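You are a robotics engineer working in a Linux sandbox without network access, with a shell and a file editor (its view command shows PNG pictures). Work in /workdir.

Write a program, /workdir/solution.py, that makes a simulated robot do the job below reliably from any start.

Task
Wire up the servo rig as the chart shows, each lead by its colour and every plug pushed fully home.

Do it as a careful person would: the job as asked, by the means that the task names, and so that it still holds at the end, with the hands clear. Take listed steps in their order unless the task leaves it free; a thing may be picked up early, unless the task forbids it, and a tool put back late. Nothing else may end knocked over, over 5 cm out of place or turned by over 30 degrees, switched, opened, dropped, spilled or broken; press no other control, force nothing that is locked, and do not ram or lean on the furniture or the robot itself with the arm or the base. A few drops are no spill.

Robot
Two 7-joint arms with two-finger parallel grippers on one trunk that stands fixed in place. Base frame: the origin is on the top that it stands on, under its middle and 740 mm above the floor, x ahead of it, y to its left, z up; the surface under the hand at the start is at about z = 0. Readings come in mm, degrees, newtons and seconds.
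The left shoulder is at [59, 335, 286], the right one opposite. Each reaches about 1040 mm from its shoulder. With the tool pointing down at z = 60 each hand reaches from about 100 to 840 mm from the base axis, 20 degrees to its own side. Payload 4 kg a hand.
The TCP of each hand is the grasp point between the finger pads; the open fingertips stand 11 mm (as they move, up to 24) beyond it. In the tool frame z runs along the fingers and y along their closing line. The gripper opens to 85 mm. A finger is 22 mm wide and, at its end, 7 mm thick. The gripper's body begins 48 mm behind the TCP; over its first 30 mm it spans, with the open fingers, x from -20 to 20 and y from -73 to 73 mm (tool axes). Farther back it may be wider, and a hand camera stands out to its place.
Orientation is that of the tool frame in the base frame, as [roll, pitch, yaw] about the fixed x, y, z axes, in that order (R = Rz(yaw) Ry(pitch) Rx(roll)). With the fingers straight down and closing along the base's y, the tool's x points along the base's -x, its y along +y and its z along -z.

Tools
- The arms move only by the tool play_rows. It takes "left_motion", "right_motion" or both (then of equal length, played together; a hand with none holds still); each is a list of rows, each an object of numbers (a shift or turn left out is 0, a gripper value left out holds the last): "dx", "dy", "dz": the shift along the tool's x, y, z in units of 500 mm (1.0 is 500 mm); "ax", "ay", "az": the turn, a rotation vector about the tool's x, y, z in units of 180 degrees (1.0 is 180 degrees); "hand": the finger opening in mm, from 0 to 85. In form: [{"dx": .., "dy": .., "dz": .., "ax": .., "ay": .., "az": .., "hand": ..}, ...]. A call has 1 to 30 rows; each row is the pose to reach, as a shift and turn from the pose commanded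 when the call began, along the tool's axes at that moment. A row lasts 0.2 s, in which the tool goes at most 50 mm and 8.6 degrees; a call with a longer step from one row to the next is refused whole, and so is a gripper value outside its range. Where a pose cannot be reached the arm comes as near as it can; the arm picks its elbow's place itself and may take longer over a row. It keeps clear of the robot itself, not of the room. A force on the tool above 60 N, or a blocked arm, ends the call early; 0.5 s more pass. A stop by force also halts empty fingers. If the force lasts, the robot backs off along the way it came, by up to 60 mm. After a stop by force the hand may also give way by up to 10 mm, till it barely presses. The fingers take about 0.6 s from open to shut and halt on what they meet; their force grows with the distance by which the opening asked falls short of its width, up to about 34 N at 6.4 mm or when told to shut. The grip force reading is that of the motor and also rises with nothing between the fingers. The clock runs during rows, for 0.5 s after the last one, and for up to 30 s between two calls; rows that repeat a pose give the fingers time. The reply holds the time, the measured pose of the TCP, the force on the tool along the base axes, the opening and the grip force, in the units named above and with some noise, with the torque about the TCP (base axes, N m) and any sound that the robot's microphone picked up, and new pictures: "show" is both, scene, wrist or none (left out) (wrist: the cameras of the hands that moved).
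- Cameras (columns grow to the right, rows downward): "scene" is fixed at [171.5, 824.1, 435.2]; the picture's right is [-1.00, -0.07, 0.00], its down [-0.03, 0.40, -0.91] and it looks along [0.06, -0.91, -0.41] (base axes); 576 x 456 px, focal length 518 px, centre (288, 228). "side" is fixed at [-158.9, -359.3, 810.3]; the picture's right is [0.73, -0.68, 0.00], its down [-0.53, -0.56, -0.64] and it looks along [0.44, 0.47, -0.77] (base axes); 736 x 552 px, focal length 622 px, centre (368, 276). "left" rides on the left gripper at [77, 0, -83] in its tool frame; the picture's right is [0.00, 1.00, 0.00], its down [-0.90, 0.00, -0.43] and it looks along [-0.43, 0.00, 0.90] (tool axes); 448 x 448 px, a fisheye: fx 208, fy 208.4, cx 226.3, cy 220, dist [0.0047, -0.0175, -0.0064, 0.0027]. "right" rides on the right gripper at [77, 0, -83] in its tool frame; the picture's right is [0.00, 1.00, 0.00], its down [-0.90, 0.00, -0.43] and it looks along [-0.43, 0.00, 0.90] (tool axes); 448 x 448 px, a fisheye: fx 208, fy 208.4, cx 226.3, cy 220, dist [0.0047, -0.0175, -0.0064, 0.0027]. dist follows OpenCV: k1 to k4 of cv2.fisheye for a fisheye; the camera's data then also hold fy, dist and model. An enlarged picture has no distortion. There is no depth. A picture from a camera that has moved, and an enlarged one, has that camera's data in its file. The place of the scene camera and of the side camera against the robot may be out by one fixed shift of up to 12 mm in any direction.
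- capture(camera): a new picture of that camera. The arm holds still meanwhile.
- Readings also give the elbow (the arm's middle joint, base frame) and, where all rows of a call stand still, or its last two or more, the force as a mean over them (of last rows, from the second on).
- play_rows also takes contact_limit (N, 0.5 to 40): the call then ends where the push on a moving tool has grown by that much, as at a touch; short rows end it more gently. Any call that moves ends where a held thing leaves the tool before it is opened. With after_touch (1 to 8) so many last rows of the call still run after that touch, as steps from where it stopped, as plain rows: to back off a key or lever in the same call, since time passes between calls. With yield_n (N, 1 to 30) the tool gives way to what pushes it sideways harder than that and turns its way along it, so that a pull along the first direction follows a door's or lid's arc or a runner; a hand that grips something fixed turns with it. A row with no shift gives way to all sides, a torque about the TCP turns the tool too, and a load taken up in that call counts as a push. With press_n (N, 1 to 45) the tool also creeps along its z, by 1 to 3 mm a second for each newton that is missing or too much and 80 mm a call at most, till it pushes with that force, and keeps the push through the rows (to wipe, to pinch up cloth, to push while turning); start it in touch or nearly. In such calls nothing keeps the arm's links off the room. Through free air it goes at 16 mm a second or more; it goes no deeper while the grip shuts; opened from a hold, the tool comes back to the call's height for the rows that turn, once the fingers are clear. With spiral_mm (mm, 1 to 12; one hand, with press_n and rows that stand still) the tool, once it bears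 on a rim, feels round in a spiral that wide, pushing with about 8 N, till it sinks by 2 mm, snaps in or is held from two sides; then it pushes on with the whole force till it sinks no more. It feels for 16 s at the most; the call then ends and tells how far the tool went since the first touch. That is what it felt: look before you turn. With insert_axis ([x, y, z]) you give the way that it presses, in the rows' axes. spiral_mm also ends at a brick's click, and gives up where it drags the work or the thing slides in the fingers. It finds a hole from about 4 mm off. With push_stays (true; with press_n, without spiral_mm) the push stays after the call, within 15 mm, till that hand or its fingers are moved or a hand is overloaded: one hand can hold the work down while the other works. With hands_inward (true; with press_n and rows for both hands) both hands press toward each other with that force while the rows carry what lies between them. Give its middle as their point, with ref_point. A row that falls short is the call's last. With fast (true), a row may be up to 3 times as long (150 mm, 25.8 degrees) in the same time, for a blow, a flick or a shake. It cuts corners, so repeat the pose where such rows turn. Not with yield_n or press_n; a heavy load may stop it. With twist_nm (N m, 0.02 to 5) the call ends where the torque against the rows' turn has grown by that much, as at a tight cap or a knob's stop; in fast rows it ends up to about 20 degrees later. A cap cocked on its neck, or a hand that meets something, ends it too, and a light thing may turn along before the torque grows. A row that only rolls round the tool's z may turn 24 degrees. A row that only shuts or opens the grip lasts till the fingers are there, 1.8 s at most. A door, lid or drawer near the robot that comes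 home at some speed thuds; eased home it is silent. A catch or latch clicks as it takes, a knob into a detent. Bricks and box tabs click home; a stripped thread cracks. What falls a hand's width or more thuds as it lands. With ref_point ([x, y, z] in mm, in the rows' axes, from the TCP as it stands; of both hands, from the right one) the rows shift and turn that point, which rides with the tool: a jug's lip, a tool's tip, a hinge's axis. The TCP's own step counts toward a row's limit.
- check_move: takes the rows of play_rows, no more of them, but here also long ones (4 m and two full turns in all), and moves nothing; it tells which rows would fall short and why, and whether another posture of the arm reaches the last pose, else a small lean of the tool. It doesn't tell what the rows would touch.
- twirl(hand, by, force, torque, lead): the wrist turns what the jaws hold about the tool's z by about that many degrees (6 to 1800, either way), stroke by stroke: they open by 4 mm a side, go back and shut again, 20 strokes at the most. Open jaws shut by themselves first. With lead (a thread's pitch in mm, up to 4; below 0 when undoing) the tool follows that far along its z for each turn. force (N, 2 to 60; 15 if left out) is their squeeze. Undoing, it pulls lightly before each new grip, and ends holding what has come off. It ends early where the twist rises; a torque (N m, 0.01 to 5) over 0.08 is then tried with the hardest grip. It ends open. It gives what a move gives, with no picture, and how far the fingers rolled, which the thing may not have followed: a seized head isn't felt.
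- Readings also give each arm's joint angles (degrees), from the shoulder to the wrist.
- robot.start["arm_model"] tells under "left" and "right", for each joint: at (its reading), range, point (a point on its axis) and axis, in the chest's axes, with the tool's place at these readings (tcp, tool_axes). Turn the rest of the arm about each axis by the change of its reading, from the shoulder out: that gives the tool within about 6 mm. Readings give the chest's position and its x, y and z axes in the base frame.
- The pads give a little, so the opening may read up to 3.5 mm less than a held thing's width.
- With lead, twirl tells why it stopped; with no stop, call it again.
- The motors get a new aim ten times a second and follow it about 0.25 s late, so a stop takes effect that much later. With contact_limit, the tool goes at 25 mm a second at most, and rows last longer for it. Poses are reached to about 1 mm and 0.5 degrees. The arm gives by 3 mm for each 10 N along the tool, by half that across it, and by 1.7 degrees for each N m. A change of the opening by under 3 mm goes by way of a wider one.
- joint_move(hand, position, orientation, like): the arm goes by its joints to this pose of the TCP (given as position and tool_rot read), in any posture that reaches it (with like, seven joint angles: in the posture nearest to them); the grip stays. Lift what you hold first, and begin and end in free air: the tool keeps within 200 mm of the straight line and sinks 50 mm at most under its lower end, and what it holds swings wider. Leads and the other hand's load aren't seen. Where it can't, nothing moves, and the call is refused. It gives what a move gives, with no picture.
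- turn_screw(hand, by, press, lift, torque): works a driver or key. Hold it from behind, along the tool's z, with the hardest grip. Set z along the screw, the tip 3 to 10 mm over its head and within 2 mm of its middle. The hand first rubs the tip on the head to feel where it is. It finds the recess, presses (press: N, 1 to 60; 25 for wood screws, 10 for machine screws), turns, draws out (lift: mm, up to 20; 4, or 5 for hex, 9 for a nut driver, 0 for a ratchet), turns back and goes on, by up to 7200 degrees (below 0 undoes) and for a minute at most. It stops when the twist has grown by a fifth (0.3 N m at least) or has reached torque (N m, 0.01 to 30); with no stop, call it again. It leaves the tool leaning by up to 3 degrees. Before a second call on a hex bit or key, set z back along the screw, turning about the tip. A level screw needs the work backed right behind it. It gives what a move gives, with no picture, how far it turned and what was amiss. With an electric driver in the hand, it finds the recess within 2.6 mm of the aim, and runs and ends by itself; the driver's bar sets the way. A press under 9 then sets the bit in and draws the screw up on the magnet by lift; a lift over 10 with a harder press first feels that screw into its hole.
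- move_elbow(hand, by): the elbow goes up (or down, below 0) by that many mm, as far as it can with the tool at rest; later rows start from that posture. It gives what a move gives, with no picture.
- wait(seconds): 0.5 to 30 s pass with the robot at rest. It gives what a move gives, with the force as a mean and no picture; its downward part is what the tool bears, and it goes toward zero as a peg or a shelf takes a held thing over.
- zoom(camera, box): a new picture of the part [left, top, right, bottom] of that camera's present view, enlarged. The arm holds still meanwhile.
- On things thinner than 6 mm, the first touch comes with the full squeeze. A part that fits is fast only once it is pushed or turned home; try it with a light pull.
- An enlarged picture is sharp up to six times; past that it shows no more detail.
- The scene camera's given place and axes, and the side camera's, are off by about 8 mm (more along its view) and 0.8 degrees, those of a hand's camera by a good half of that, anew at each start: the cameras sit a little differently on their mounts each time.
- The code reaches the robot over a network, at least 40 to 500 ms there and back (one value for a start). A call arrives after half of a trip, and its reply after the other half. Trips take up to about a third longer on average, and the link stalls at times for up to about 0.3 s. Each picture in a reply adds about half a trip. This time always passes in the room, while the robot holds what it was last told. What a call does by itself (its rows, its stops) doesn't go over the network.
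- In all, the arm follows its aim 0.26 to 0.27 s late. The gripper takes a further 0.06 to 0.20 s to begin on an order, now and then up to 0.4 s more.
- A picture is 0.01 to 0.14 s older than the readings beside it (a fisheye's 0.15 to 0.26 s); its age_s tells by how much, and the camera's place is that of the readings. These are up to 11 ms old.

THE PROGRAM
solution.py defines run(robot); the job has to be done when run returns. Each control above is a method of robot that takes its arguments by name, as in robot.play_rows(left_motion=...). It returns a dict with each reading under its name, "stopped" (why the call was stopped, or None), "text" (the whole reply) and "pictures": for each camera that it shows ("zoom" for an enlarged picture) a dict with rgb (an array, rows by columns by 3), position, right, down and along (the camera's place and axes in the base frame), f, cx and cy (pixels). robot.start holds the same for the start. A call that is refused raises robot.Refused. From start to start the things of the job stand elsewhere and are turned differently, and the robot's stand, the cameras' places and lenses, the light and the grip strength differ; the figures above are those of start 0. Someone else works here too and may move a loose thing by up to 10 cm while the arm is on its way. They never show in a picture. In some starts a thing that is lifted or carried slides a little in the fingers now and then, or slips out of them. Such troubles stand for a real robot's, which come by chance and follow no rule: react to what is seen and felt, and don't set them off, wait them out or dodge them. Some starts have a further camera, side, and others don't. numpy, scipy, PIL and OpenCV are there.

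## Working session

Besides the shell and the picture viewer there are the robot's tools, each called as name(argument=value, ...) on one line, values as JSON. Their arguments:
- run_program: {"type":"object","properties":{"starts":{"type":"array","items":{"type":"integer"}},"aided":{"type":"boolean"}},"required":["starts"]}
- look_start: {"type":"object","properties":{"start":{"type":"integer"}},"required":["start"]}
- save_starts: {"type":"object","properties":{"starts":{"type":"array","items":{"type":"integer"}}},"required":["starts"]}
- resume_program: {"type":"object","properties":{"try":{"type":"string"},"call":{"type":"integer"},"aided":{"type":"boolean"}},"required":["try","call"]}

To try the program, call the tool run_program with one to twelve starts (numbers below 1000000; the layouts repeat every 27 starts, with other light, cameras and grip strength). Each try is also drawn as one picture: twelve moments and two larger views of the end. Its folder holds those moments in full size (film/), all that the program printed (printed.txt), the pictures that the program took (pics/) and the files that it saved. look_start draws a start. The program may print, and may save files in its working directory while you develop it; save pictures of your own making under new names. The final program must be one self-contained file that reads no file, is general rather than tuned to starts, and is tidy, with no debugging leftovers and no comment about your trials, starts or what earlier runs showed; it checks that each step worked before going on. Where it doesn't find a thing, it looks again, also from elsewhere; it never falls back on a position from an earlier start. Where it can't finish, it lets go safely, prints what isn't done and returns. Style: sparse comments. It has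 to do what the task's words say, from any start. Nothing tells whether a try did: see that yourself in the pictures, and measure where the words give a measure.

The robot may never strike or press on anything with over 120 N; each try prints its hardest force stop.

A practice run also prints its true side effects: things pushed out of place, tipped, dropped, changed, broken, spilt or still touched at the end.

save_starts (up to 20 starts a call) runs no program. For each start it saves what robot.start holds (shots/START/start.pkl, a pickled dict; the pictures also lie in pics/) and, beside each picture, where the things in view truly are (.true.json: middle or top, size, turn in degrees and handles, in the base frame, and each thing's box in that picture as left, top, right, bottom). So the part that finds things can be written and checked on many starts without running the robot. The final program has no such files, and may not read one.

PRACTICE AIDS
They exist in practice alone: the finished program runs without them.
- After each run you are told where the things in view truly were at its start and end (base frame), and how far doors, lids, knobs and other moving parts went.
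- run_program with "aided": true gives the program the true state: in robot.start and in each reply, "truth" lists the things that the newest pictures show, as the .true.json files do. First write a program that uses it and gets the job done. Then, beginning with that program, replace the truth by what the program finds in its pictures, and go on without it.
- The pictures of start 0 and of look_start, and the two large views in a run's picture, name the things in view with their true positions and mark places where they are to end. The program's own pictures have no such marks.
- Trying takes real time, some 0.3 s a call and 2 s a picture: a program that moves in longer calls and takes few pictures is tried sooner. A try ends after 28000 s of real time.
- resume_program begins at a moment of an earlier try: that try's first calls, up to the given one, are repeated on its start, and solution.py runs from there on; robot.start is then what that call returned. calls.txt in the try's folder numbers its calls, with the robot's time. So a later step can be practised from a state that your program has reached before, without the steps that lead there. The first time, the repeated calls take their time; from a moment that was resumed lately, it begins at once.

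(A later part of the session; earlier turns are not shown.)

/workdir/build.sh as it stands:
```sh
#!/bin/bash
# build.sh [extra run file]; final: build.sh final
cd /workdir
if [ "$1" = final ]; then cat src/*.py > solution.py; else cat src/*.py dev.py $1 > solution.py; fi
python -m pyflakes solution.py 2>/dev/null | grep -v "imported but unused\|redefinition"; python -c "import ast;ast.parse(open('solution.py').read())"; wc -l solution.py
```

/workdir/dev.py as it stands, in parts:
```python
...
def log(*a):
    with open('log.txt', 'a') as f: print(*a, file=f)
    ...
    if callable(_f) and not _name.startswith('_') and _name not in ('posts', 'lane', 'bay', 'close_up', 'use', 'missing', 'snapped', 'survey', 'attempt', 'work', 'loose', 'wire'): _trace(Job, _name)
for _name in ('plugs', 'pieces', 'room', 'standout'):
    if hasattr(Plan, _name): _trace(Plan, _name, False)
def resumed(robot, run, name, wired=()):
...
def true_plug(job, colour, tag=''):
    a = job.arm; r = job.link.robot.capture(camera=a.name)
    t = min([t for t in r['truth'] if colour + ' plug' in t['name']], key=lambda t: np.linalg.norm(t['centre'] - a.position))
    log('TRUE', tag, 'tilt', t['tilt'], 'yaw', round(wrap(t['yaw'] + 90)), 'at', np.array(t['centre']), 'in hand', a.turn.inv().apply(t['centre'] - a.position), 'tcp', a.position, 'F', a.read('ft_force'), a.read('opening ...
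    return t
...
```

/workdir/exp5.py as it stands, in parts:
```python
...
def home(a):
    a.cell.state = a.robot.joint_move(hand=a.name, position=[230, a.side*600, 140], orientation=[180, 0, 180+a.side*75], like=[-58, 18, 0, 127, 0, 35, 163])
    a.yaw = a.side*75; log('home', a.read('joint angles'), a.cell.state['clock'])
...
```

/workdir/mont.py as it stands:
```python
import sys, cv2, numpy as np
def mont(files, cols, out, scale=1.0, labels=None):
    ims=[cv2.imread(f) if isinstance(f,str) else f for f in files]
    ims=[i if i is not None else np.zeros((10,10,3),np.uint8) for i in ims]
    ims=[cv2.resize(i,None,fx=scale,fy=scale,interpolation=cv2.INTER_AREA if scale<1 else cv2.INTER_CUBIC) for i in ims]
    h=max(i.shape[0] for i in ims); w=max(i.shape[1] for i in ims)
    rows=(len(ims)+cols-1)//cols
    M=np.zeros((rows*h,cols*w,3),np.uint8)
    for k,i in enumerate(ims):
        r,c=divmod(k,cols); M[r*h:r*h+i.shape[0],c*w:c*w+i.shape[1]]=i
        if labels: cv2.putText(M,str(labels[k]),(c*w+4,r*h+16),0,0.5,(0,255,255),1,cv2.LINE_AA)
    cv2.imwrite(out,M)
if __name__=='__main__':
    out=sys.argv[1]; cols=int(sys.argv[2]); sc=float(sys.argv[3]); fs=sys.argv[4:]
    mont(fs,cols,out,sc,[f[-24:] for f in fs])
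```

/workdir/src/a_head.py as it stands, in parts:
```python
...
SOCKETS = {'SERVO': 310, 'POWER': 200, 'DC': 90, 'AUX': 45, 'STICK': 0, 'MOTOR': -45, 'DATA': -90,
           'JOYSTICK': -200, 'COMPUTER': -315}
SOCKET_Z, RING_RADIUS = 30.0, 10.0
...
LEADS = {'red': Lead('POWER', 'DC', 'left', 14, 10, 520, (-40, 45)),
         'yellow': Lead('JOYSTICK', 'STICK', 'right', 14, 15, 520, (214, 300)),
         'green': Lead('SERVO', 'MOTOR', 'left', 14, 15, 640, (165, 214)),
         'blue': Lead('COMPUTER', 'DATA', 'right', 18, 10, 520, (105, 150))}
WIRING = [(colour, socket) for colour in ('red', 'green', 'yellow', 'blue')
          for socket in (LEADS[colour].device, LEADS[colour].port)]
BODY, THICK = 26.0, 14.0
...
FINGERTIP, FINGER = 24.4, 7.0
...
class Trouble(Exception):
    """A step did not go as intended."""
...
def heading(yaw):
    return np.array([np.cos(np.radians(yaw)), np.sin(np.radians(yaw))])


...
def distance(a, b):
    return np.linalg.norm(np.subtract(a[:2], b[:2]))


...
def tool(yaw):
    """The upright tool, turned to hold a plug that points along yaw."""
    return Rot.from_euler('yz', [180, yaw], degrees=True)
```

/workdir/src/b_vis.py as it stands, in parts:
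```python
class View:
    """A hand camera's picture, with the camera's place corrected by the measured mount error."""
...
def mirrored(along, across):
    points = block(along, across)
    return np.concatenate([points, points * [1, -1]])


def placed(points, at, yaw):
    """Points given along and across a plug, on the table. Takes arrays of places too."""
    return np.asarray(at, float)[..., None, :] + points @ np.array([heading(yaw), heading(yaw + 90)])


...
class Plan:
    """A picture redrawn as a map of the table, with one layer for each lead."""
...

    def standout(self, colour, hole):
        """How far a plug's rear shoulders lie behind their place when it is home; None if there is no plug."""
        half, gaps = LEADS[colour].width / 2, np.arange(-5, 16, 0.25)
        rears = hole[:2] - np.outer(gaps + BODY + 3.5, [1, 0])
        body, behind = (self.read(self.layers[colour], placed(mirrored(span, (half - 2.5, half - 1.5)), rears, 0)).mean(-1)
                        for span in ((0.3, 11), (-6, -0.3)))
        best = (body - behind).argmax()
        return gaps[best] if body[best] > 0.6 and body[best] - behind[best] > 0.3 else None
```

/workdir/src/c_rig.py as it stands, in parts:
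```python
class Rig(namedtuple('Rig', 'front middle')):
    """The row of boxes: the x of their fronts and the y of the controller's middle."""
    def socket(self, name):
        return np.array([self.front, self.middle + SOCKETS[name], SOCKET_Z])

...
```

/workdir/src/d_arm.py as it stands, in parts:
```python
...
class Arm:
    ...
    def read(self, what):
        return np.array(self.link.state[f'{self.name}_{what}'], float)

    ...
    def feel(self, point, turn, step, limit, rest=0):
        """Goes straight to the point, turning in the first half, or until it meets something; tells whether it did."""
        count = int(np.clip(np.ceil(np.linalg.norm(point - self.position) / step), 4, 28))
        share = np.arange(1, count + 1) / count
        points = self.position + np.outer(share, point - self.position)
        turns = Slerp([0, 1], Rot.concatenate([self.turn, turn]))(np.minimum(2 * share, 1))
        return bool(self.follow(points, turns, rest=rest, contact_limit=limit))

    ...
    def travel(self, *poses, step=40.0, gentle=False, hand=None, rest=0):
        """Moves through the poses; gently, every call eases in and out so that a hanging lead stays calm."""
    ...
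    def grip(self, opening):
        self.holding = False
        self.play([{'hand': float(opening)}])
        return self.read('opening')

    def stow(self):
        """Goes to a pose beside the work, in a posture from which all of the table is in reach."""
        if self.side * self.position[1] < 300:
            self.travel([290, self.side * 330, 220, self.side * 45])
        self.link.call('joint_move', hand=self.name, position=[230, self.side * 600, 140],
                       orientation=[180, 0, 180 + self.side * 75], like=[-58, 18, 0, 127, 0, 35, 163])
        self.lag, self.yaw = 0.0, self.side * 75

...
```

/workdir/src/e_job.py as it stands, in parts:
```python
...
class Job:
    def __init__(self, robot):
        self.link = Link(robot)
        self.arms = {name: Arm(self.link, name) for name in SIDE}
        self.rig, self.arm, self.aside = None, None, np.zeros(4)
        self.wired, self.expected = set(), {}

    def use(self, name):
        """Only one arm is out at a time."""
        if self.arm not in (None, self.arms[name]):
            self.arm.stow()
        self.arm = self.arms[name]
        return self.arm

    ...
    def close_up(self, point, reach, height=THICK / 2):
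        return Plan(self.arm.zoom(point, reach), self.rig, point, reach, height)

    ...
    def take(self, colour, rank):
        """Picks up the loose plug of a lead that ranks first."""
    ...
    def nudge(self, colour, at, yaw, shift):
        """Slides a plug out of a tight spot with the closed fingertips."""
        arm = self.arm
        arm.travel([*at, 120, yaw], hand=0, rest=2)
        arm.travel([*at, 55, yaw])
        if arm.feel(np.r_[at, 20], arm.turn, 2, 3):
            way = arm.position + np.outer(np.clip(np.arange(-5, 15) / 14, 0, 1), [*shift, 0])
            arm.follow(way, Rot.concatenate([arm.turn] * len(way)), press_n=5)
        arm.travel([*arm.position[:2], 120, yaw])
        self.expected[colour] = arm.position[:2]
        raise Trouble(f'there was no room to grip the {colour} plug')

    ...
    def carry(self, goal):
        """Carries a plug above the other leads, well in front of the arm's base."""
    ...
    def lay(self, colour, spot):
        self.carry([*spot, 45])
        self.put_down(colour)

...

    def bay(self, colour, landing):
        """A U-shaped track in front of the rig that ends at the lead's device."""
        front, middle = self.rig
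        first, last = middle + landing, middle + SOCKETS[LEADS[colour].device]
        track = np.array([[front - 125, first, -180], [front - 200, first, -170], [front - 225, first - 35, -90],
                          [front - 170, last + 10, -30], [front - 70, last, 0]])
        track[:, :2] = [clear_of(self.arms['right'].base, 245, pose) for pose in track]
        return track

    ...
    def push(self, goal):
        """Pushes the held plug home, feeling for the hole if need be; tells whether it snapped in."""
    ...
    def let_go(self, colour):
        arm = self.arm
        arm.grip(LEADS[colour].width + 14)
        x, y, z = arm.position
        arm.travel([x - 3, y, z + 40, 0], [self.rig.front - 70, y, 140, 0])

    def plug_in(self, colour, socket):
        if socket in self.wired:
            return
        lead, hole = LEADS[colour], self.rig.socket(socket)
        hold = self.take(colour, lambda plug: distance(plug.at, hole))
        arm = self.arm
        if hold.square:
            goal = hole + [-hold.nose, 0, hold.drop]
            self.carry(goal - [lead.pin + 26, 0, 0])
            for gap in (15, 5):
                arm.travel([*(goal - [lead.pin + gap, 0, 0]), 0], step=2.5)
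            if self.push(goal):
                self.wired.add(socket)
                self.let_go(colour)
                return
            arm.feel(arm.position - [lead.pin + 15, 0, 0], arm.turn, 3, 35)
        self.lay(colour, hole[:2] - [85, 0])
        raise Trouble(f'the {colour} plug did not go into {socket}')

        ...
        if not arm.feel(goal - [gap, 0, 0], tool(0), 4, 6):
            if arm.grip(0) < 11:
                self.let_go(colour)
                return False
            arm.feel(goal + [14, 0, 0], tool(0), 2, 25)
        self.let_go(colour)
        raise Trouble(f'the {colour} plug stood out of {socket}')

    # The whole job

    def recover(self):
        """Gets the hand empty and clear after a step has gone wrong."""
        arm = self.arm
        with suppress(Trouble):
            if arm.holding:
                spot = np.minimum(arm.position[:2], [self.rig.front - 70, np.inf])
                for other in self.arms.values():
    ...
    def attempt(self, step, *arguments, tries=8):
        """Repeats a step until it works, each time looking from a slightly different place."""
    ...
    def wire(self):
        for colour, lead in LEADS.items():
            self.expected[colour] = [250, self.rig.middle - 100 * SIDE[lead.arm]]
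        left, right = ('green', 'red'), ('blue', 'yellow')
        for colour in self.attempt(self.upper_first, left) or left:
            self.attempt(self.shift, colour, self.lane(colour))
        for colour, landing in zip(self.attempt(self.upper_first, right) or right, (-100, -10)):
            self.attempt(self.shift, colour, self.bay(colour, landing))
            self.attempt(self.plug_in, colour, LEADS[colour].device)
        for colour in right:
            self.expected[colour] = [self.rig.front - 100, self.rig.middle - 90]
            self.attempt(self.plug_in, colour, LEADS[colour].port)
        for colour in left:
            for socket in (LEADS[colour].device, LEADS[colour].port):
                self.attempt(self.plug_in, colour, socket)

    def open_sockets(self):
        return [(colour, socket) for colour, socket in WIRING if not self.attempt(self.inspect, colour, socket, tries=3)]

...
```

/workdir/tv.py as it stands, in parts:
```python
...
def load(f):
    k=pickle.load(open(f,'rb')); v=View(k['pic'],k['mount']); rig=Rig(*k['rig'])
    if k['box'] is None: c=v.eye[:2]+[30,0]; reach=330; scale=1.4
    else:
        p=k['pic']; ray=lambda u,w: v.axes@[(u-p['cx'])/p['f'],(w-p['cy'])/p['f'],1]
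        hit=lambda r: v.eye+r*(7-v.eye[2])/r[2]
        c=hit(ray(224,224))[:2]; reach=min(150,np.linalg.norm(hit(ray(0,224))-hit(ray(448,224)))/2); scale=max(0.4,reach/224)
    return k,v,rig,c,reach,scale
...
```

```bash
cd /workdir && sed -n '497,502p;514,545p;560,580p' runs/029_start72407/log.txt | cut -c1-200 | sed 's/ J \[[^]]*\]//'; cat kv.py
```

```text
> inspect yellow JOYSTICK
  #273 558s l 10 [291.1 330.1 219.2] [-180.    0. -135.] F [-0.  0. -1.] o 28.0 0.1  
  #274 561s l joint_move [229.4 600.2 140.2] [-180.   -0. -105.] F [-0.  1.  0.] o 28.0 0.0  
  #275 564s r 13 [ 412.9 -158.8  139.5] [-180.   -0.  180.] F [1. 0. 0.] o 28.1 0.0  
  #276 [k060] right zoom [171, 149, 279, 257]  
< standout yellow [ 445.2 -160.1   30. ] = 0.25
> inspect blue DATA
  #281 572s r 7 [414.4 -50.6 139. ] [-180.    0. -180.] F [ 0.  0. -1.] o 31.8 0.2  
  #282 [k063] right zoom [173, 147, 281, 255]  
  #283 573s r 2 [415.2 -35.8 140. ] [ 180.   -0. -180.] F [-0. -0. -0.] o 31.8 0.1  
  #284 [k064] right zoom [159, 147, 267, 255]  
< inspect = False
< open_sockets = [[blue DATA]]
> plug_in blue DATA
> take blue function
> find blue
  #285 575s r 4 [336.  -18.9 189.6] [-180.    0.  180.] F [0. 0. 0.] o 50.2 0.0  
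  #286 [k065] right capture   
< plugs blue 0.45 = [P(425.8,-49.2/-9 0.59)]
  #287 [k066] right zoom [151, 180, 263, 292]  
< plugs blue 0.50 = [P(424.5,-48.4/-8 0.61)]
  #288 577s r 6 [335.1 170.1 189.9] [-180.    0.  180.] F [-0. -1. -1.] o 50.2 0.0  
  #289 [k067] right capture   
< plugs blue 0.45 = [P(426.1,-65.9/-15 0.46)]
  #290 [k068] right zoom [52, 193, 136, 277]  
< plugs blue 0.50 = []
  #291 581s r 11 [ 337.3 -210.8  189.9] [180.   0. 180.] F [-0. -1. -1.] o 50.2 0.1  
  #292 [k069] right capture   
< plugs blue 0.45 = [P(425.1,-30.5/-0 0.57)]
  #293 [k070] right zoom [288, 190, 376, 278]  
< plugs blue 0.50 = [P(424.7,-31.9/-3 0.58)]
  #294 584s r 7 [ 291.6 -330.2  219.4] [180.  -0. 135.] F [-0. -1. -0.] o 50.2 0.0  
  #295 587s r joint_move [ 229.3 -600.6  140.1] [180.  -0. 105.] F [ 1. -1.  1.] o 50.2 0.1  
  #296 590s l 14 [335.1  98.8 187.8] [180.   0. 180.] F [-0. -0.  0.] o 50.0 0.0  
  #297 [k071] left capture   
< plugs blue 0.45 = []
  #298 593s l 6 [336.2 -89.3 190.9] [ 180.    0. -180.] F [ 0. -0.  1.] o 50.0 0.2  
  #299 [k072] left capture   
< plugs blue 0.45 = [P(-96.8,1135.2/90 0.60) P(-74.7,1139.9/0 0.52)]
  #309 [k078] left zoom [314, 255, 386, 327]  
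< plugs blue 0.50 = [P(-91.9,1164.4/-180 0.51)]
< find = [P(424.5,-48.4/-8 0.61)]
  #310 611s l joint_move [229.9 599.5 140.1] [ 180.   -0. -105.] F [-0.  0. -0.] o 50.0 0.2  
> grasp blue P(424.5,-48.4/-8 0.61)
> hover blue P(424.5,-48.4/-8 0.61)
  #311 614s r 16 [426.8 -49.2 122.5] [-180.   -0.  172.] F [0. 0. 0.] o 32.0 0.0  
  #312 [k079] right zoom [160, 126, 296, 262]  
< plugs blue 0.50 = [P(426.9,-49.3/-9 0.73)]
< hover = [Plan P(426.9,-49.3/-9 0.73)]
> nudge blue [431.17 -49.27] 0 [-60 0]
  #313 616s r 4 [432.  -49.7 119.2] [ 180.    0. -180.] F [-1.  0. -0.] o 0.0 29.7  
  #314 618s r 2 [431.3 -49.5  59.2] [-180.    0.  180.] F [-4. -3. 14.] o 0.0 26.9  
  #315 619s r 20 [431.3 -49.4  59.8] [-180.    0.  180.] F [-0. -1.  4.] o 0.0 26.8  STOP stopped in row 3 (right hand): the force on the tool changed by as much as was
  #316 624s r 20 [371.6 -48.8  42. ] [-180.    0.  180.] F [0. 1. 1.] o 0.0 30.1  
  #317 625s r 2 [372.7 -48.9 117.3] [180.   0. 180.] F [0. 0. 0.] o 0.0 30.1  
!! TROUBLE in nudge there was no room to grip the blue plug
> recover
  #318 626s r 1 [372.6 -48.9 116.8] [180.  -0. 180.] F [-0. -1. -0.] o 30.2 0.1  
  #319 627s r 1 [372.7 -48.8 127.8] [180.  -0. 180.] F [-1.  0. -0.] o 30.2 0.1  
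import sys,pickle,glob,cv2
from mont import mont
d=sys.argv[1]; d=d if '/' in d else sorted(glob.glob(f'runs/*{d}*'))[-1]
ims=[];lab=[]
for k in sys.argv[4:]:
    if k.endswith('png'): ims.append(cv2.imread(d+'/'+k))
    else: ims.append(pickle.load(open(f'{d}/k{int(k):03d}.pkl','rb'))['pic']['rgb'][::-1,::-1,::-1].copy())
    lab.append(k)
mont(ims,int(sys.argv[2]),'v/a.png',float(sys.argv[3]),lab)
```

```bash
cd /workdir && python kv.py 029_start72407 3 1.0 62 63 64 66 79 60
```

```text
(no output)
```

View /workdir/v/a.png

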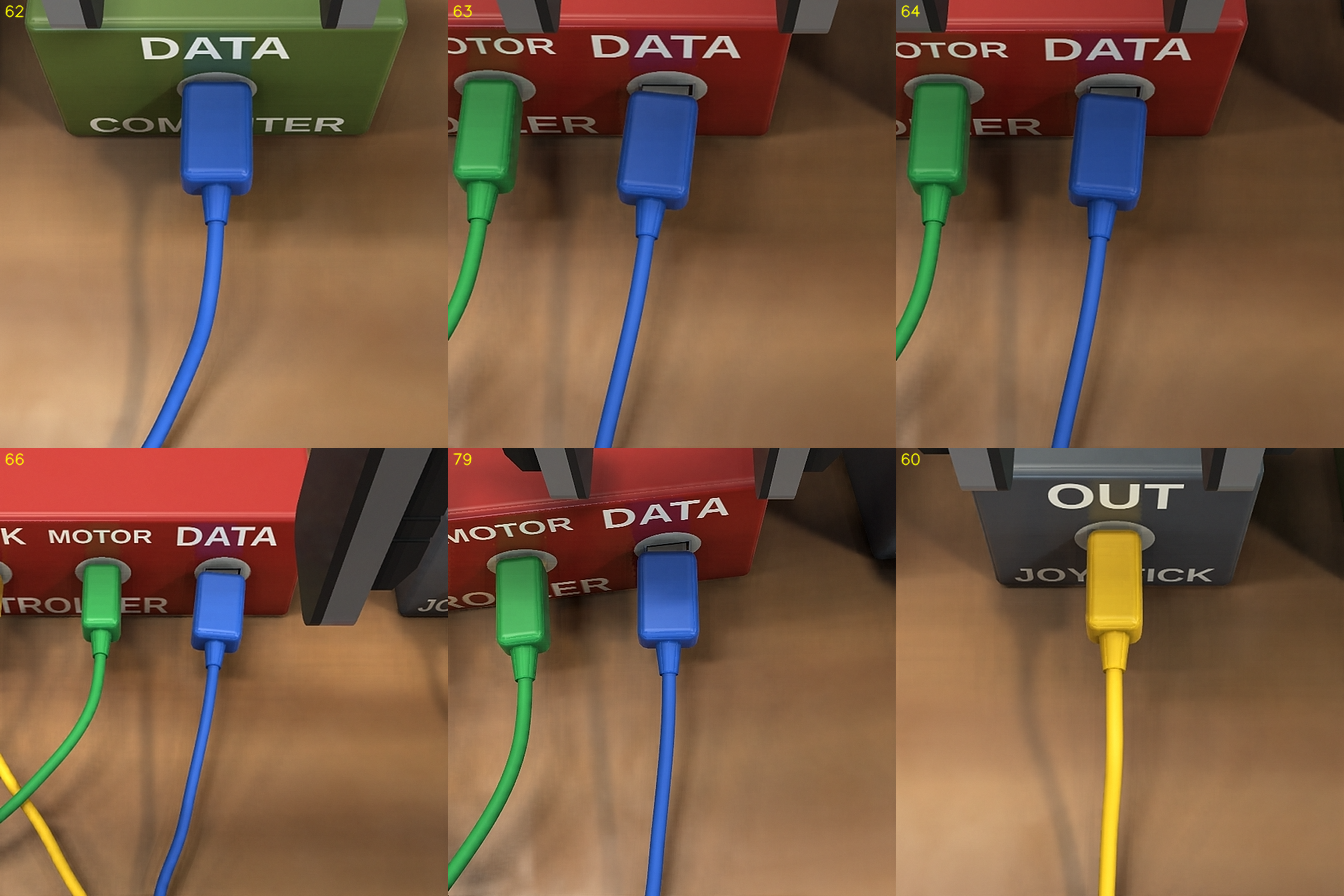

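```bash
cd /workdir && sed -n '296,330p' runs/029_start72407/log.txt | cut -c1-170 | sed 's/ J \[[^]]*\]//'; python kv.py 029_start72407 3 1.0 36 39 40 41 45 48
```

```text
> plug_in yellow STICK
> take yellow function
> find yellow
  #172 369s r 3 [339.  -20.6 190.3] [-180.    0.  180.] F [-0.  1. -0.] o 49.9 0.1  
  #173 [k039] right capture   
< plugs yellow 0.45 = [P(391.5,-71.0/-12 0.68) P(424.0,-173.7/-4 0.58)]
  #174 [k040] right zoom [135, 156, 251, 272]  
< plugs yellow 0.50 = [P(389.5,-70.4/-15 0.82)]
< find = [P(389.5,-70.4/-15 0.82)]
> grasp yellow P(389.5,-70.4/-15 0.82)
> hover yellow P(389.5,-70.4/-15 0.82)
  #175 372s r 4 [390.2 -71.2 118. ] [180.  -0. 165.] F [1. 0. 0.] o 28.0 0.1  
  #176 [k041] right zoom [162, 130, 296, 264]  
< plugs yellow 0.50 = [P(390.4,-69.5/-13 0.93)]
< hover = [Plan P(390.4,-69.5/-13 0.93)]
< room yellow P(390.4,-69.5/-13 0.93) 4 = [21.5 21.5]
  #177 373s r 3 [388.5 -69.7  53.2] [-180.    0.  166.] F [-1.  1.  0.] o 27.7 0.1  
  #178 375s r 5 [391.2 -69.7  32.5] [-180.  -10.  167.] F [-0. -1.  3.] o 27.7 0.1  
  #179 376s r 1 [391.3 -69.8  31.6] [-180.  -10.  167.] F [-0. -1.  1.] o 14.0 6.9  
  #180 381s r 19 [389.3 -69.   24.3] [180.   0. 166.] F [ 1. -2. 10.] o 14.0 7.1  
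  #181 382s r 1 [389.2 -68.9  24.3] [180.   0. 166.] F [-0. -2. 10.] o 14.0 35.8  
  #182 383s r 1 [385.  -69.6  48.6] [-180.   -0.  167.] F [0. 1. 1.] o 14.0 35.5  
< grasp = [17.00 17.30 True]
< take = [17.00 17.30 True]
> carry [387.2  39.9  47.3]
  #183 385s r 8 [388.2  40.7  45.3] [-180.    0.  180.] F [-1.  0. -0.] o 14.0 35.6  
  #184 387s r 5 [398.4  40.8  47.2] [-180.    0.  180.] F [ 1. -1. -1.] o 14.0 35.1  
  #185 388s r 4 [409.   40.1  46.7] [ 180.    0. -180.] F [ 0. -0. -1.] o 14.0 35.3  
> push [428.2  39.9  47.3]
  #186 392s r 17 [430.4  40.2  47.6] [-179.   -1. -180.] F [-18.  -3.   7.] o 14.0 35.1 HEARD snap 
< push = True
> let_go yellow
  #187 394s r 1 [430.4  40.3  47.7] [-179.   -1. -180.] F [ 0. -1. -1.] o 28.1 0.0  
  #188 395s r 3 [380.5  40.  137.8] [179.   1. 180.] F [0. 0. 1.] o 28.1 0.1  
> plug_in green SERVO
```

View /workdir/v/a.png

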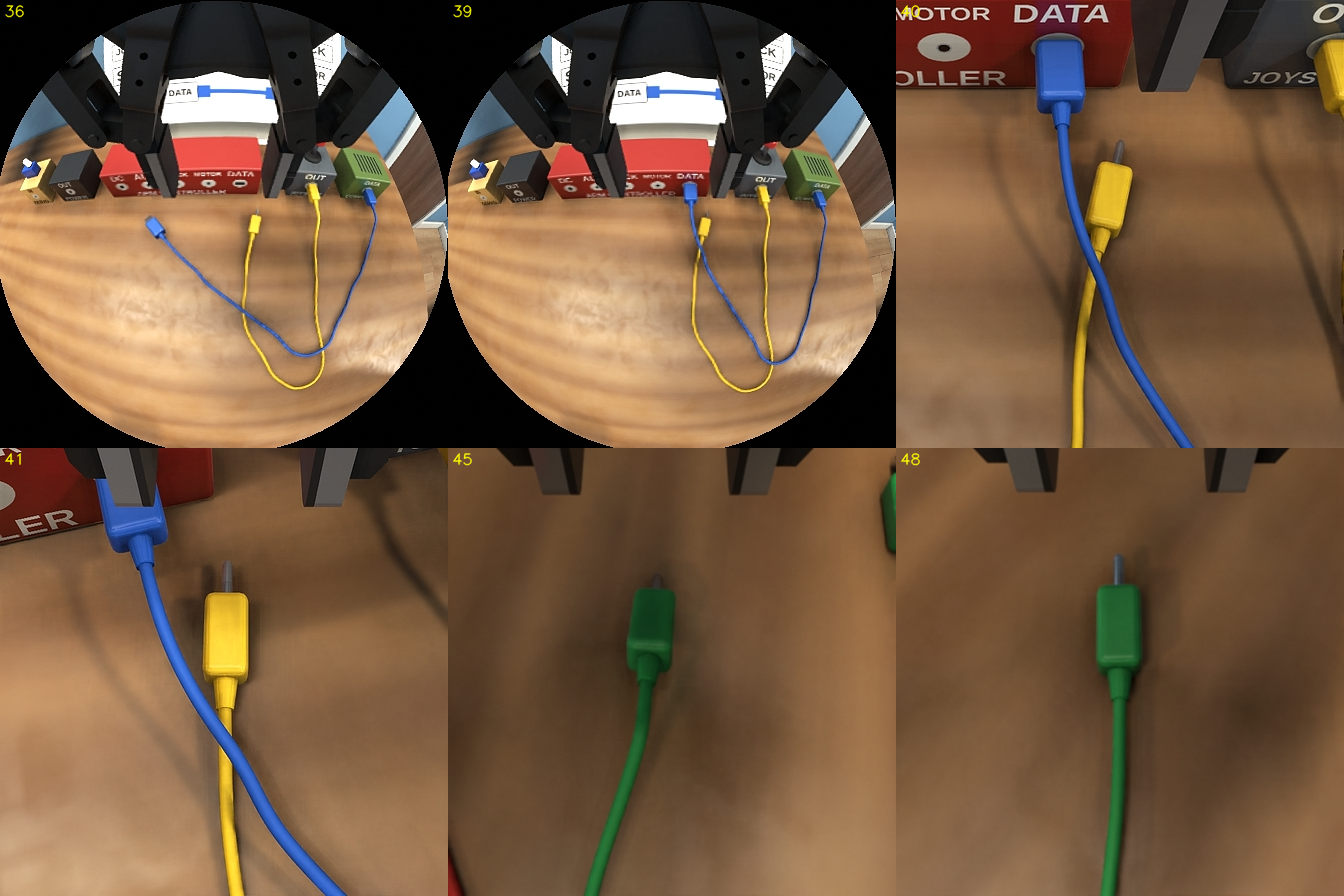

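```bash
cd /workdir && cat > tl.py <<'EOF'
import sys,re,glob,numpy as np
for pat in sys.argv[1:]:
  for d in sorted(glob.glob('runs/'+pat)):
    L=open(d+'/log.txt').read().split('\n'); out=[]; cur=None; order=[]; rig=None; got={}
    for l in L:
        m=re.match(r'< standout \w+ \[\s*(\S+)\s+(\S+)',l)
        if m and rig is None and 'red' in l: rig=(float(m[1]),float(m[2])-200)
    for l in L:
        if l.startswith('> shift') and l.split()[2] not in order: order.append(l.split()[2])
        if l.startswith('> plug_in'): cur=l.split()[-1]
        m=re.match(r'< hover = \[Plan P\((\S+),(\S+)/(\S+) ',l)
        if m and cur in('DATA','STICK') and cur not in got: got[cur]=(round(float(m[1])-rig[0]),round(float(m[2])-rig[1]),int(m[3]))
    print(d[5:], int(d.split('start')[1])%27, np.round(rig), ''.join(c[0] for c in order), got)
EOF
python tl.py '027_*' '028_*' '029_*'
```

```text
027_start2704 4 [446.  40.] rgby {'DATA': (-57, -178, 1), 'STICK': (-76, -20, 35)}
027_start2736 9 [445. -60.] rgby {'DATA': (-44, -169, -6), 'STICK': (-66, -24, 9)}
027_start2755 1 [444.  40.] rgyb {'DATA': (-54, -42, 29), 'STICK': (-56, -124, -15)}
027_start2783 2 [445.  40.] grby {'DATA': (-58, -178, -12), 'STICK': (-43, -38, 6)}
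027_start2814 6 [444.  40.] grby {'DATA': (-64, -132, 6), 'STICK': (-68, -33, 3)}
027_start2842 7 [445.  40.] grby {'DATA': (-50, -84, 26), 'STICK': (-50, -35, 9)}
027_start2875 13 [445.  40.] rgby {'DATA': (-79, -105, 29), 'STICK': (-72, -10, 21)}
027_start2905 16 [444.  40.] grby {'DATA': (-63, -144, -7), 'STICK': (-74, -5, 23)}
027_start2933 17 [445.  40.] grby {'DATA': (-50, -79, 30), 'STICK': (-72, -36, 9)}
027_start2962 19 [445.  40.] gryb {'DATA': (-63, 12, 39), 'STICK': (-51, -129, -11)}
027_start2990 20 [445.  40.] gryb {'DATA': (-55, -10, 36), 'STICK': (-56, -138, -16)}
027_start3018 21 [395. -10.] grby {'DATA': (-49, -82, 11), 'STICK': (-62, -23, 14)}
028_start3059 8 [445.  40.] grby {'DATA': (-49, -129, -1), 'STICK': (-66, -33, 2)}
028_start3088 10 [444. -10.] grby {'DATA': (-56, -52, 31), 'STICK': (-42, -27, 7)}
028_start3116 11 [445.  40.] grby {'DATA': (-55, -48, 30), 'STICK': (-69, -2, 17)}
028_start3158 26 [444. -60.] grby {'DATA': (-55, -118, 12), 'STICK': (-63, 16, 17)}
028_start3191 5 [395. -10.] grby {'DATA': (-50, -59, 18), 'STICK': (-50, -27, -5)}
028_start3213 0 [396.  40.] rgby {'DATA': (-66, -106, 3), 'STICK': (-76, 41, 38)}
028_start3243 3 [444.  40.] grby {'DATA': (-52, -76, 23), 'STICK': (-76, 1, 20)}
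028_start3272 5 [395. -10.] grby {'DATA': (-45, -62, 14), 'STICK': (-37, -29, 2)}
028_start3306 12 [444. -60.] grby {'DATA': (-57, -138, 0), 'STICK': (-80, 25, 23)}
028_start3335 14 [395.  40.] grby {'DATA': (-37, -127, 4), 'STICK': (-79, 37, 33)}
028_start3363 15 [445. -60.] grby {'DATA': (-51, -110, 18), 'STICK': (-54, 3, 12)}
028_start3398 23 [445. -10.] grby {'DATA': (-61, -72, 27), 'STICK': (-70, 21, 28)}
029_start10001 11 [445.  40.] grby {'DATA': (-51, -106, 17), 'STICK': (-73, 9, 24)}
029_start103610 11 [445.  40.] grby {'DATA': (-56, -62, 30), 'STICK': (-69, 0, 17)}
029_start114011 17 [444.  40.] grby {'DATA': (-47, -82, 20), 'STICK': (-73, 16, 27)}
029_start124412 23 [445. -10.] grby {'DATA': (-59, -120, 9), 'STICK': (-69, 19, 27)}
029_start20402 17 [444.  40.] grby {'DATA': (-54, -53, 32), 'STICK': (-72, 12, 23)}
029_start30803 23 [445. -10.] grby {'DATA': (-62, -61, 30), 'STICK': (-71, 29, 27)}
029_start41204 2 [445.  40.] grby {'DATA': (-48, -65, 27), 'STICK': (-78, 25, 28)}
029_start51605 8 [446.  40.] grby {'DATA': (-62, -42, 31), 'STICK': (-42, -41, 40)}
029_start62006 14 [395.  40.] grby {'DATA': (-63, -46, 35), 'STICK': (-71, 23, 26)}
029_start72407 20 [445.  40.] gryb {'DATA': (-59, 32, 42), 'STICK': (-55, -109, -13)}
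029_start82808 26 [445. -60.] grby {'DATA': (-49, -128, 6), 'STICK': (-47, -9, 8)}
029_start93209 5 [395. -10.] grby {'DATA': (-52, -54, 23), 'STICK': (-41, -24, 4)}
```

```bash
cd /workdir && awk '/^> plug_in blue DATA/{c++} /^> plug_in green SERVO/{exit} c>=1' runs/029_start51605/log.txt | grep -v "^> take\|^> find\|^> hover\|^< hover\|^< find" | cut -c1-130 | sed 's/ J \[.*//' | grep "\[k\|^[<>!]" | head -70
```

```text
> plug_in blue DATA
  #154 [k034] right capture   
< plugs blue 0.45 = [P(387.2,-2.5/26 0.68)]
  #155 [k035] right zoom [174, 152, 292, 270]  
< plugs blue 0.50 = [P(384.0,-3.8/30 0.75)]
> grasp blue P(384.0,-3.8/30 0.75)
  #157 [k036] right zoom [154, 124, 288, 258]  
< plugs blue 0.50 = [P(383.3,-2.5/31 0.76)]
< room blue P(383.3,-2.5/31 0.76) 4 = [21.5  7. ]
< room blue P(383.3,-2.5/31 0.76) 10 = [21.5  7. ]
< room blue P(383.3,-2.5/31 0.76) 17 = [21.5 21.5]
!! TROUBLE in grasp the fingers closed on 3 mm and not on the blue plug
> recover
> plug_in blue DATA
  #166 [k037] right capture   
< plugs blue 0.45 = [P(397.7,20.3/48 0.84)]
  #167 [k038] right zoom [179, 172, 293, 286]  
< plugs blue 0.50 = [P(396.7,19.7/50 0.92)]
> grasp blue P(396.7,19.7/50 0.92)
  #169 [k039] right zoom [150, 122, 288, 260]  
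< plugs blue 0.50 = [P(395.8,21.1/52 0.92)]
< room blue P(395.8,21.1/52 0.92) 4 = [21.5  5. ]
< room blue P(395.8,21.1/52 0.92) 10 = [21.5  5. ]
< room blue P(395.8,21.1/52 0.92) 17 = [21.5  5. ]
> nudge blue [395.8  21.1] 51.74 [-23.6  18.6]
!! TROUBLE in nudge there was no room to grip the blue plug
> recover
> plug_in blue DATA
  #178 [k040] right capture   
< plugs blue 0.45 = [P(386.9,30.1/56 0.84)]
  #179 [k041] right zoom [214, 152, 328, 266]  
< plugs blue 0.50 = [P(386.6,29.0/56 0.88)]
> grasp blue P(386.6,29.0/56 0.88)
  #181 [k042] right zoom [150, 122, 288, 260]  
< plugs blue 0.50 = [P(385.6,30.4/57 0.92)]
< room blue P(385.6,30.4/57 0.92) 4 = [21.5  7.5]
< room blue P(385.6,30.4/57 0.92) 10 = [21.5  7. ]
< room blue P(385.6,30.4/57 0.92) 17 = [21.5  7. ]
> nudge blue [385.6  30.4] 56.93 [-25.1  16.4]
!! TROUBLE in nudge there was no room to grip the blue plug
> recover
> plug_in blue DATA
  #190 [k043] right capture   
< plugs blue 0.45 = [P(375.7,39.0/63 0.81)]
  #191 [k044] right zoom [188, 131, 310, 253]  
< plugs blue 0.50 = [P(375.1,38.3/63 0.86)]
> grasp blue P(375.1,38.3/63 0.86)
  #193 [k045] right zoom [151, 124, 285, 258]  
< plugs blue 0.50 = [P(374.7,39.2/64 0.92)]
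< room blue P(374.7,39.2/64 0.92) 4 = [21.5 13. ]
< grasp = [17.00 17.40 True]
< take = [17.00 17.40 True]
> carry [392.6 -50.   47.4]
> push [428.6 -50.   47.4]
< push = True
> let_go blue
> plug_in yellow STICK
  #207 [k046] right capture   
< plugs yellow 0.45 = [P(404.5,-2.2/40 0.88) P(424.5,-174.1/-4 0.65)]
  #208 [k047] right zoom [175, 164, 291, 280]  
< plugs yellow 0.50 = [P(404.3,-2.0/39 0.95)]
> grasp yellow P(404.3,-2.0/39 0.95)
  #210 [k048] right zoom [152, 122, 290, 260]  
< plugs yellow 0.50 = [P(404.0,-0.9/40 0.98)]
> nudge yellow [431.56 -0.89] 0 [-60 0]
!! TROUBLE in nudge there was no room to grip the yellow plug
> recover
> plug_in yellow STICK
  #219 [k049] right capture   
< plugs yellow 0.45 = [P(385.0,0.8/47 0.88) P(424.2,-175.6/-4 0.66)]
```

```bash
cd /workdir && cp -r src /tmp/src_029 && python - <<'EOF'
def sub(f,a,b):
    s=open(f).read(); assert s.count(a)==1,(f,a,s.count(a)); open(f,'w').write(s.replace(a,b))
def between(f,a,b,new):
    s=open(f).read(); i=s.index(a); j=s.index(b,i) if b else len(s); open(f,'w').write(s[:i]+new+s[j:])
between('src/b_vis.py','    def standout(',None,'''    def standout(self, colour, hole):
        """How far the outer of a plug's rear shoulders lies behind its place when it is home; inf if there is no plug."""
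        half, gaps, yaws = LEADS[colour].width / 2, np.arange(-5, 16, 0.25), np.arange(-20, 21, 1.0)

        def mean(along, across):
            points = mirrored(along, np.add(across, half))
            return np.stack([self.read(self.layers[colour], placed(
                points, hole[:2] - np.outer(gaps + BODY + 3.5, heading(yaw)), yaw)).mean(-1) for yaw in yaws], 1)
        body, behind, beside = mean((0.3, 11), (-2.5, -1.5)), mean((-6, -0.3), (-2.5, -1.5)), mean((0.3, 11), (0.5, 3))
        i, k = np.unravel_index((body - behind - beside).argmax(), body.shape)
        self.dbg = gaps[i], yaws[k], body[i, k], behind[i, k], beside[i, k]
        if body[i, k] < 0.6 or body[i, k] - behind[i, k] < 0.3 or beside[i, k] > 0.5:
            return np.inf
        return gaps[i] + half * np.radians(abs(yaws[k]))
''')
EOF
cat ts.py
```

```text
exec(open('/workdir/tv.py').read())
for r in sys.argv[1:]:
    fs=sorted(glob.glob(f'runs/{r}/k*.pkl'))[-8:]; out=[]
    for f,(c,s) in zip(fs,WIRING):
        k=pickle.load(open(f,'rb')); v=View(k['pic'],k['mount']); rig=Rig(*k['rig']); h=rig.socket(s)
        P=Plan(v,rig,h-[20,0,0],60,height=30)
        out.append(f"{P.standout(c,h)}/{P.standout(c,h+[5,0,0])}/{P.standout(c,h+[0,22,0])}")
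    print(r,*out)
```

```bash
cd /workdir && cat > ts.py <<'EOF'
exec(open('/workdir/tv.py').read())
import re
A=[]
for pat in sys.argv[1:]:
  for d in sorted(glob.glob('runs/'+pat)):
    out=[]; cur=None
    for l in open(d+'/log.txt'):
        if l.startswith('> inspect'): cur=l.split()[2:4]
        elif l.startswith('> '): cur=None
        m=re.search(r'\[(k\d+)\]',l)
        if m and cur:
            c,s=cur
            k=pickle.load(open(f'{d}/{m[1]}.pkl','rb')); v=View(k['pic'],k['mount']); rig=Rig(*k['rig']); h=rig.socket(s)
            P=Plan(v,rig,h-[20,0,0],60,height=30); g=P.standout(c,h); A.append((g,*P.dbg,WIRING.index((c,s))))
            out.append(f"{g:.1f}({P.dbg[1]:.0f})"+('' if P.standout(c,h+[0,22,0])==np.inf else '!'))
    print(d[5:],*out)
A=np.array(A); np.set_printoptions(precision=2)
ok=A[:,0]<2.5
print(np.percentile(A[ok],[0,5,50,95,100],axis=0)); print(A[~ok])
for k in range(8): print(WIRING[k], A[ok&(A[:,-1]==k)][:,:3].mean(0),A[ok&(A[:,-1]==k)][:,:3].std(0))
EOF
python ts.py '027_*' '028_*' '029_*'
```

```text
027_start2704 -0.1(1) 0.2(0) 0.4(1) 0.1(1) 0.9(-1) 0.6(-1) 0.7(-3) -0.1(-1)
027_start2736 -0.4(-3) 0.2(-4) 0.4(-3) -1.4(-1) 0.1(-1) -0.4(-1) -0.1(1) -0.2(-2)
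027_start2755 0.6(-3) 0.9(-3) 0.4(-1) 0.2(-2) -0.4(1) 0.0(0) 0.2(-1) -0.5(0)
027_start2783 0.4(-1) 0.9(-1) 0.4(-1) 0.7(-2) 0.1(1) -0.5(2) -0.1(1) -0.9(2)
027_start2814 -0.0(-2) 0.2(-2) 0.4(-1) 0.4(-3) 0.4(1) 0.2(0) 0.2(1) -0.1(1)
027_start2842 -0.4(-1) 0.2(0) -0.6(-1) -0.9(-1) -0.4(-1) -0.0(-2) -0.4(-2) -0.8(-6)
027_start2875 -0.5(0) 0.1(1) 0.2(0) -0.2(0) -0.8(0) -0.9(-3) -0.8(-1) -1.1(-1)
027_start2905 0.5(-2) 0.6(-3) 0.7(-2) -0.4(-5) -0.4(3) 0.6(3) -1.1(1) -0.9(2)
027_start2933 -0.0(-2) -0.1(-1) -0.3(-2) -0.1(-3) 0.5(0) 0.9(-1) 0.4(-1) 0.2(-1)
027_start2962 0.4(1) 0.5(2) 0.5(2) -0.1(1) -0.6(1) -1.2(0) -1.1(-1) -1.3(-1)
027_start2990 -0.2(0) -0.2(0) 0.1(1) -0.2(0) 0.6(-1) 0.6(-1) 0.3(-2) 0.6(-2)
027_start3018 0.7(2) 0.6(1) 1.0(2) 0.0(0) -0.9(1) -1.0(0) -2.5(0) -1.1(1)
028_start3059 -0.1(-1) 0.2(-2) 0.1(-1) -0.3(-2) -0.2(0) 0.2(0) -0.3(-1) -0.5(0)
028_start3088 0.7(-2) 0.4(-3) 0.6(-3) 0.5(-4) 0.5(2) 0.5(2) -0.1(1) 0.5(0)
028_start3116 -0.9(1) -0.3(2) -0.3(2) -1.0(0) -0.2(0) -0.4(-1) -0.8(-3) -0.4(-2)
028_start3158 0.2(-2) 0.6(-3) 0.6(-1) 0.2(-2) -0.1(1) 0.5(2) -0.6(1) -0.2(2)
028_start3191 -0.2(0) 0.0(0) -0.1(1) 0.2(0) -0.4(-3) -0.0(-2) -0.4(-4) -0.3(-1)
028_start3213 0.4(1) 0.9(1) 0.5(2) 0.2(0) -0.2(0) -0.4(-1) -0.5(0) -0.8(-1)
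028_start3243 -0.1(-1) -0.1(-1) -0.1(-1) 0.1(-3) 0.4(1) 0.2(0) -0.1(-1) -0.1(-1)
028_start3272 0.6(1) 0.8(0) 0.6(1) 0.5(0) -0.5(0) -0.3(2) -0.8(1) -0.8(1)
028_start3306 -0.4(-1) -0.5(-2) -0.8(-2) -0.1(-3) 0.2(0) 0.1(-1) 0.2(1) 0.0(0)
028_start3335 -0.0(-2) 0.5(-2) 0.5(-2) -0.0(-4) -0.9(1) 0.2(0) -0.1(-1) -0.1(1)
028_start3363 0.0(0) -0.4(-1) -0.1(-1) -0.0(-2) 0.2(0) 0.6(-1) -0.1(-1) 0.2(0)
028_start3398 0.8(0) 0.4(-1) 0.5(0) 0.4(-1) -0.5(2) -0.6(1) -1.0(0) -0.8(1)
029_start10001 0.8(0) 0.4(-1) 0.6(-1) -0.1(-1) 0.1(5) -0.8(2) -0.8(1) -0.5(0)
029_start103610 -0.2(0) 0.4(-1) 0.4(-1) -0.5(0) -0.0(4) -0.1(3) -1.2(0) -0.8(3)
029_start114011 0.6(-3) -0.3(-2) 0.2(-2) -0.1(-3) 0.1(1) 0.4(3) -0.3(1) -0.4(2)
029_start124412 -0.3(2) 0.0(0) 0.2(2) -0.8(0) 0.4(-1) 0.1(-1) 0.1(-2) -0.1(-1)
029_start20402 -0.4(-3) -0.4(-3) -0.8(-2) -0.5(-4) 0.0(0) 0.2(0) -0.2(0) -0.1(1)
029_start30803 -0.4(-1) -0.6(-1) -0.4(-1) -0.5(-2) 0.4(-1) 0.0(0) -0.1(-1) -0.6(1)
029_start41204 0.6(1) -0.4(1) -0.1(1) -0.8(0) 0.4(-3) -0.1(-1) 0.6(-4) -0.6(-1)
029_start51605 -0.1(1) -0.2(0) -0.1(1) -0.5(0) -0.3(-2) -0.1(-1) 0.1(-2) -0.4(-2)
029_start62006 1.0(0) 1.0(0) 0.8(0) 0.2(0) -0.4(1) 0.1(1) -0.7(2) -0.4(2)
029_start72407 0.2(-2) 0.2(-2) 0.5(-2) -0.1(-3) 0.2(0) -0.6(-1) -0.1(-1) 3.6(-7) 4.6(-7) 0.2(-2) -0.3(-2) 0.2(-2) 0.4(-3) -0.8(0) -0.5(0) -0.1(-1) -0.3(-1)
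029_start82808 -0.4(1) -0.8(0) -0.6(1) -0.8(0) 0.1(-1) 0.1(-1) 0.5(-3) 0.4(-1)
029_start93209 0.1(1) -0.0(2) -0.3(2) 0.2(2) -0.3(-2) -0.4(-1) -0.5(-3) -0.8(-1)
[[-2.5  -2.5  -6.    0.89  0.    0.01  0.  ]
 [-0.88 -1.07 -3.    0.92  0.01  0.02  0.  ]
 [-0.09 -0.25  0.    0.94  0.03  0.05  3.  ]
 [ 0.74  0.5   2.    0.97  0.05  0.09  7.  ]
 [ 1.    1.    5.    0.98  0.07  0.13  7.  ]]
[[ 3.6   2.5  -7.    0.93  0.03  0.03  7.  ]
 [ 4.6   3.5  -7.    0.92  0.02  0.    7.  ]]
('red', 'POWER') [ 0.1  -0.05 -0.57] [0.45 0.45 1.46]
('red', 'DC') [ 0.15 -0.01 -0.84] [0.45 0.45 1.53]
('green', 'SERVO') [ 0.17  0.   -0.38] [0.44 0.45 1.53]
('green', 'MOTOR') [-0.13 -0.32 -1.35] [0.47 0.46 1.66]
('yellow', 'JOYSTICK') [-0.07 -0.21  0.24] [0.44 0.45 1.63]
('yellow', 'STICK') [-0.05 -0.19  0.  ] [0.5  0.5  1.47]
('blue', 'COMPUTER') [-0.32 -0.54 -0.73] [0.61 0.56 1.55]
('blue', 'DATA') [-0.4  -0.6  -0.17] [0.46 0.52 1.66]
```

```bash
cd /workdir && python - <<'EOF'
def sub(f,a,b):
    s=open(f).read(); assert s.count(a)==1,(f,a,s.count(a)); open(f,'w').write(s.replace(a,b))
def between(f,a,b,new):
    s=open(f).read(); i=s.index(a); j=s.index(b,i) if b else len(s); open(f,'w').write(s[:i]+new+s[j:])
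sub('src/b_vis.py',"        self.dbg = gaps[i], yaws[k], body[i, k], behind[i, k], beside[i, k]\n","")
sub('src/b_vis.py','How far the outer of a plug\'s rear shoulders lies behind its place when it is home; inf if there is no plug.','How far a plug\'s rear shoulders lie behind their place when it is home; inf if there is no plug.')
between('src/e_job.py','    def plug_in(','    # The whole job','''    def withdraw(self, colour, hole):
        self.arm.feel(self.arm.position - [LEADS[colour].pin + 15, 0, 0], self.arm.turn, 3, 35)
        self.lay(colour, hole[:2] - [85, 0])

    def plug_in(self, colour, socket):
        if socket in self.wired or socket in self.tried and self.inspect(colour, socket):
            return
        lead, hole = LEADS[colour], self.rig.socket(socket)
        hold = self.take(colour, lambda plug: distance(plug.at, hole))
        if not hold.square:
            self.lay(colour, hole[:2] - [85, 0])
            raise Trouble(f'the {colour} plug needed a better grip')
        goal = hole + [-hold.nose, 0, hold.drop]
        self.carry(goal - [lead.pin + 26, 0, 0])
        for gap in (15, 5):
            self.arm.travel([*(goal - [lead.pin + gap, 0, 0]), 0], step=2.5)
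        self.tried.add(socket)
        if not self.push(goal):
            self.withdraw(colour, hole)
            raise Trouble(f'the {colour} plug did not go into {socket}')
        self.wired.add(socket)
        self.let_go(colour)

    def standout(self, colour, hole):
        """How far a plug stands out of a socket, seen from a second place if the first shows it not home."""
        gap = np.inf
        for shift in (0, 15):
            if gap > 1.2:
                self.arm.travel([hole[0] - 30, hole[1] + shift, 140, 0], hand=LEADS[colour].width + 14, rest=1)
                gap = min(gap, self.close_up(hole - [20, 0, 0], 60, SOCKET_Z).standout(colour, hole))
        return gap

    def seize(self, colour, hole, gap):
        """Grips a plug that sits in a socket; tells whether there was one."""
        arm, at = self.arm, hole + [-BODY / 2 - 4 - gap, 0, FINGERTIP - THICK / 2]
        arm.travel([*at[:2], 85, 0], rest=1)
        arm.holding = not arm.feel(at, tool(0), 4, 6) and arm.grip(0) > 11
        if not arm.holding:
            self.let_go(colour)
        return arm.holding

    def inspect(self, colour, socket):
        """Looks whether a plug is home. One that stands out is pushed in or, failing that, taken out again."""
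        arm, hole = self.use(LEADS[colour].arm), self.rig.socket(socket)
        gap = self.standout(colour, hole)
        self.wired.discard(socket)
        if 1.2 < gap < np.inf and self.seize(colour, hole, gap):
            arm.feel(arm.position + [gap + 14, 0, 0], tool(0), 2, 20)
            self.let_go(colour)
            gap = self.standout(colour, hole)
        if gap < 2:
            self.wired.add(socket)
        elif gap < np.inf and self.seize(colour, hole, gap):
            self.withdraw(colour, hole)
        return socket in self.wired

''')
sub('src/e_job.py',"self.wired, self.expected = set(), {}","self.wired, self.tried, self.expected = set(), set(), {}")
sub('src/e_job.py',"""        arm.travel([*at, 55, yaw])
        if arm.feel(np.r_[at, 20], arm.turn, 2, 3):""","""        arm.travel([*at, 70, yaw])
        if arm.feel(np.r_[at, 20], arm.turn, 2, 3):""")
sub('src/e_job.py','''        for colour, landing in zip(self.attempt(self.upper_first, right) or right, (-100, -10)):
            self.attempt(self.shift, colour, self.bay(colour, landing))
''','''        for colour in self.attempt(self.upper_first, right) or right:
            self.attempt(self.shift, colour, self.bay(colour))
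''')
sub('src/e_job.py','''    def bay(self, colour, landing):
        """A U-shaped track in front of the rig that ends at the lead's device."""
        front, middle = self.rig
        first, last = middle + landing, middle + SOCKETS[LEADS[colour].device]
''','''    def bay(self, colour):
        """A U-shaped track in front of the rig that runs from the lead's port to its device."""
        front, middle = self.rig
        first, last = middle + {'blue': -120, 'yellow': -10}[colour], middle + SOCKETS[LEADS[colour].device]
''')
EOF
sed -i "s/for _name in ('plugs', 'pieces', 'room', 'standout'):/for _name in ('plugs', 'pieces', 'room'):/" dev.py
grep -n "^> inspect blue DATA" -A1 runs/029_start72407/log.txt | head -3; grep -n "57[01]\.[0-9] s\|569\.[0-9] s" runs/029_start72407/calls.txt; sed -n 509,514p runs/029_start72407/log.txt | cut -c1-100
```

```text
514:> inspect blue DATA
515-  #281 572s r 7 [414.4 -50.6 139. ] [-180.    0. -180.] F [ 0.  0. -1.] o 31.8 0.2 J [ 18  34 -31  99  21  53 122]  
--
279:279 569.2 s play_rows
280:280 569.3 s zoom
281:281 571.5 s play_rows
282:282 571.6 s zoom
> inspect blue COMPUTER
  #279 569s r 9 [ 415.4 -274.4  141.1] [180.  -0. 180.] F [-0.  0.  0.] o 31.8 0.1 J [-17  24 -33 11
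  #280 [k062] right zoom [171, 146, 279, 254]  
< standout blue [ 445.2 -275.1   30. ] = -0.25
< inspect = True
> inspect blue DATA
```

```bash
cd /workdir && cat > x.py <<'EOF'
def run(robot):
    job = resumed(robot, '029_start72407', 'right', [s for _, s in WIRING])
    job.tried = set(job.wired)
    print('DATA', job.attempt(job.inspect, 'blue', 'DATA')); true_plug(job, 'blue')
    for colour, socket, pull in [('yellow', 'JOYSTICK', 4), ('yellow', 'STICK', 12), ('blue', 'COMPUTER', 5), ('red', 'DC', 5), ('green', 'MOTOR', 9), ('red', 'POWER', 9)]:
        arm, hole = job.use(LEADS[colour].arm), job.rig.socket(socket)
        job.standout(colour, hole); job.seize(colour, hole, 0)
        arm.feel(arm.position - [pull, 0, 0], arm.turn, 1, 39, rest=1)
        job.let_go(colour); true_plug(job, colour, 'pulled')
        print(socket, job.attempt(job.inspect, colour, socket)); true_plug(job, colour, 'after')
    arm, hole = job.use('left'), job.rig.socket('MOTOR')
    job.standout('green', hole); job.seize('green', hole, 0); job.withdraw('green', hole); job.wired.discard('MOTOR')
    job.attempt(job.plug_in, 'green', 'MOTOR')
    print(job.open_sockets())
    job.arm.stow()
EOF
./build.sh x.py
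```

```text
941 solution.py
```

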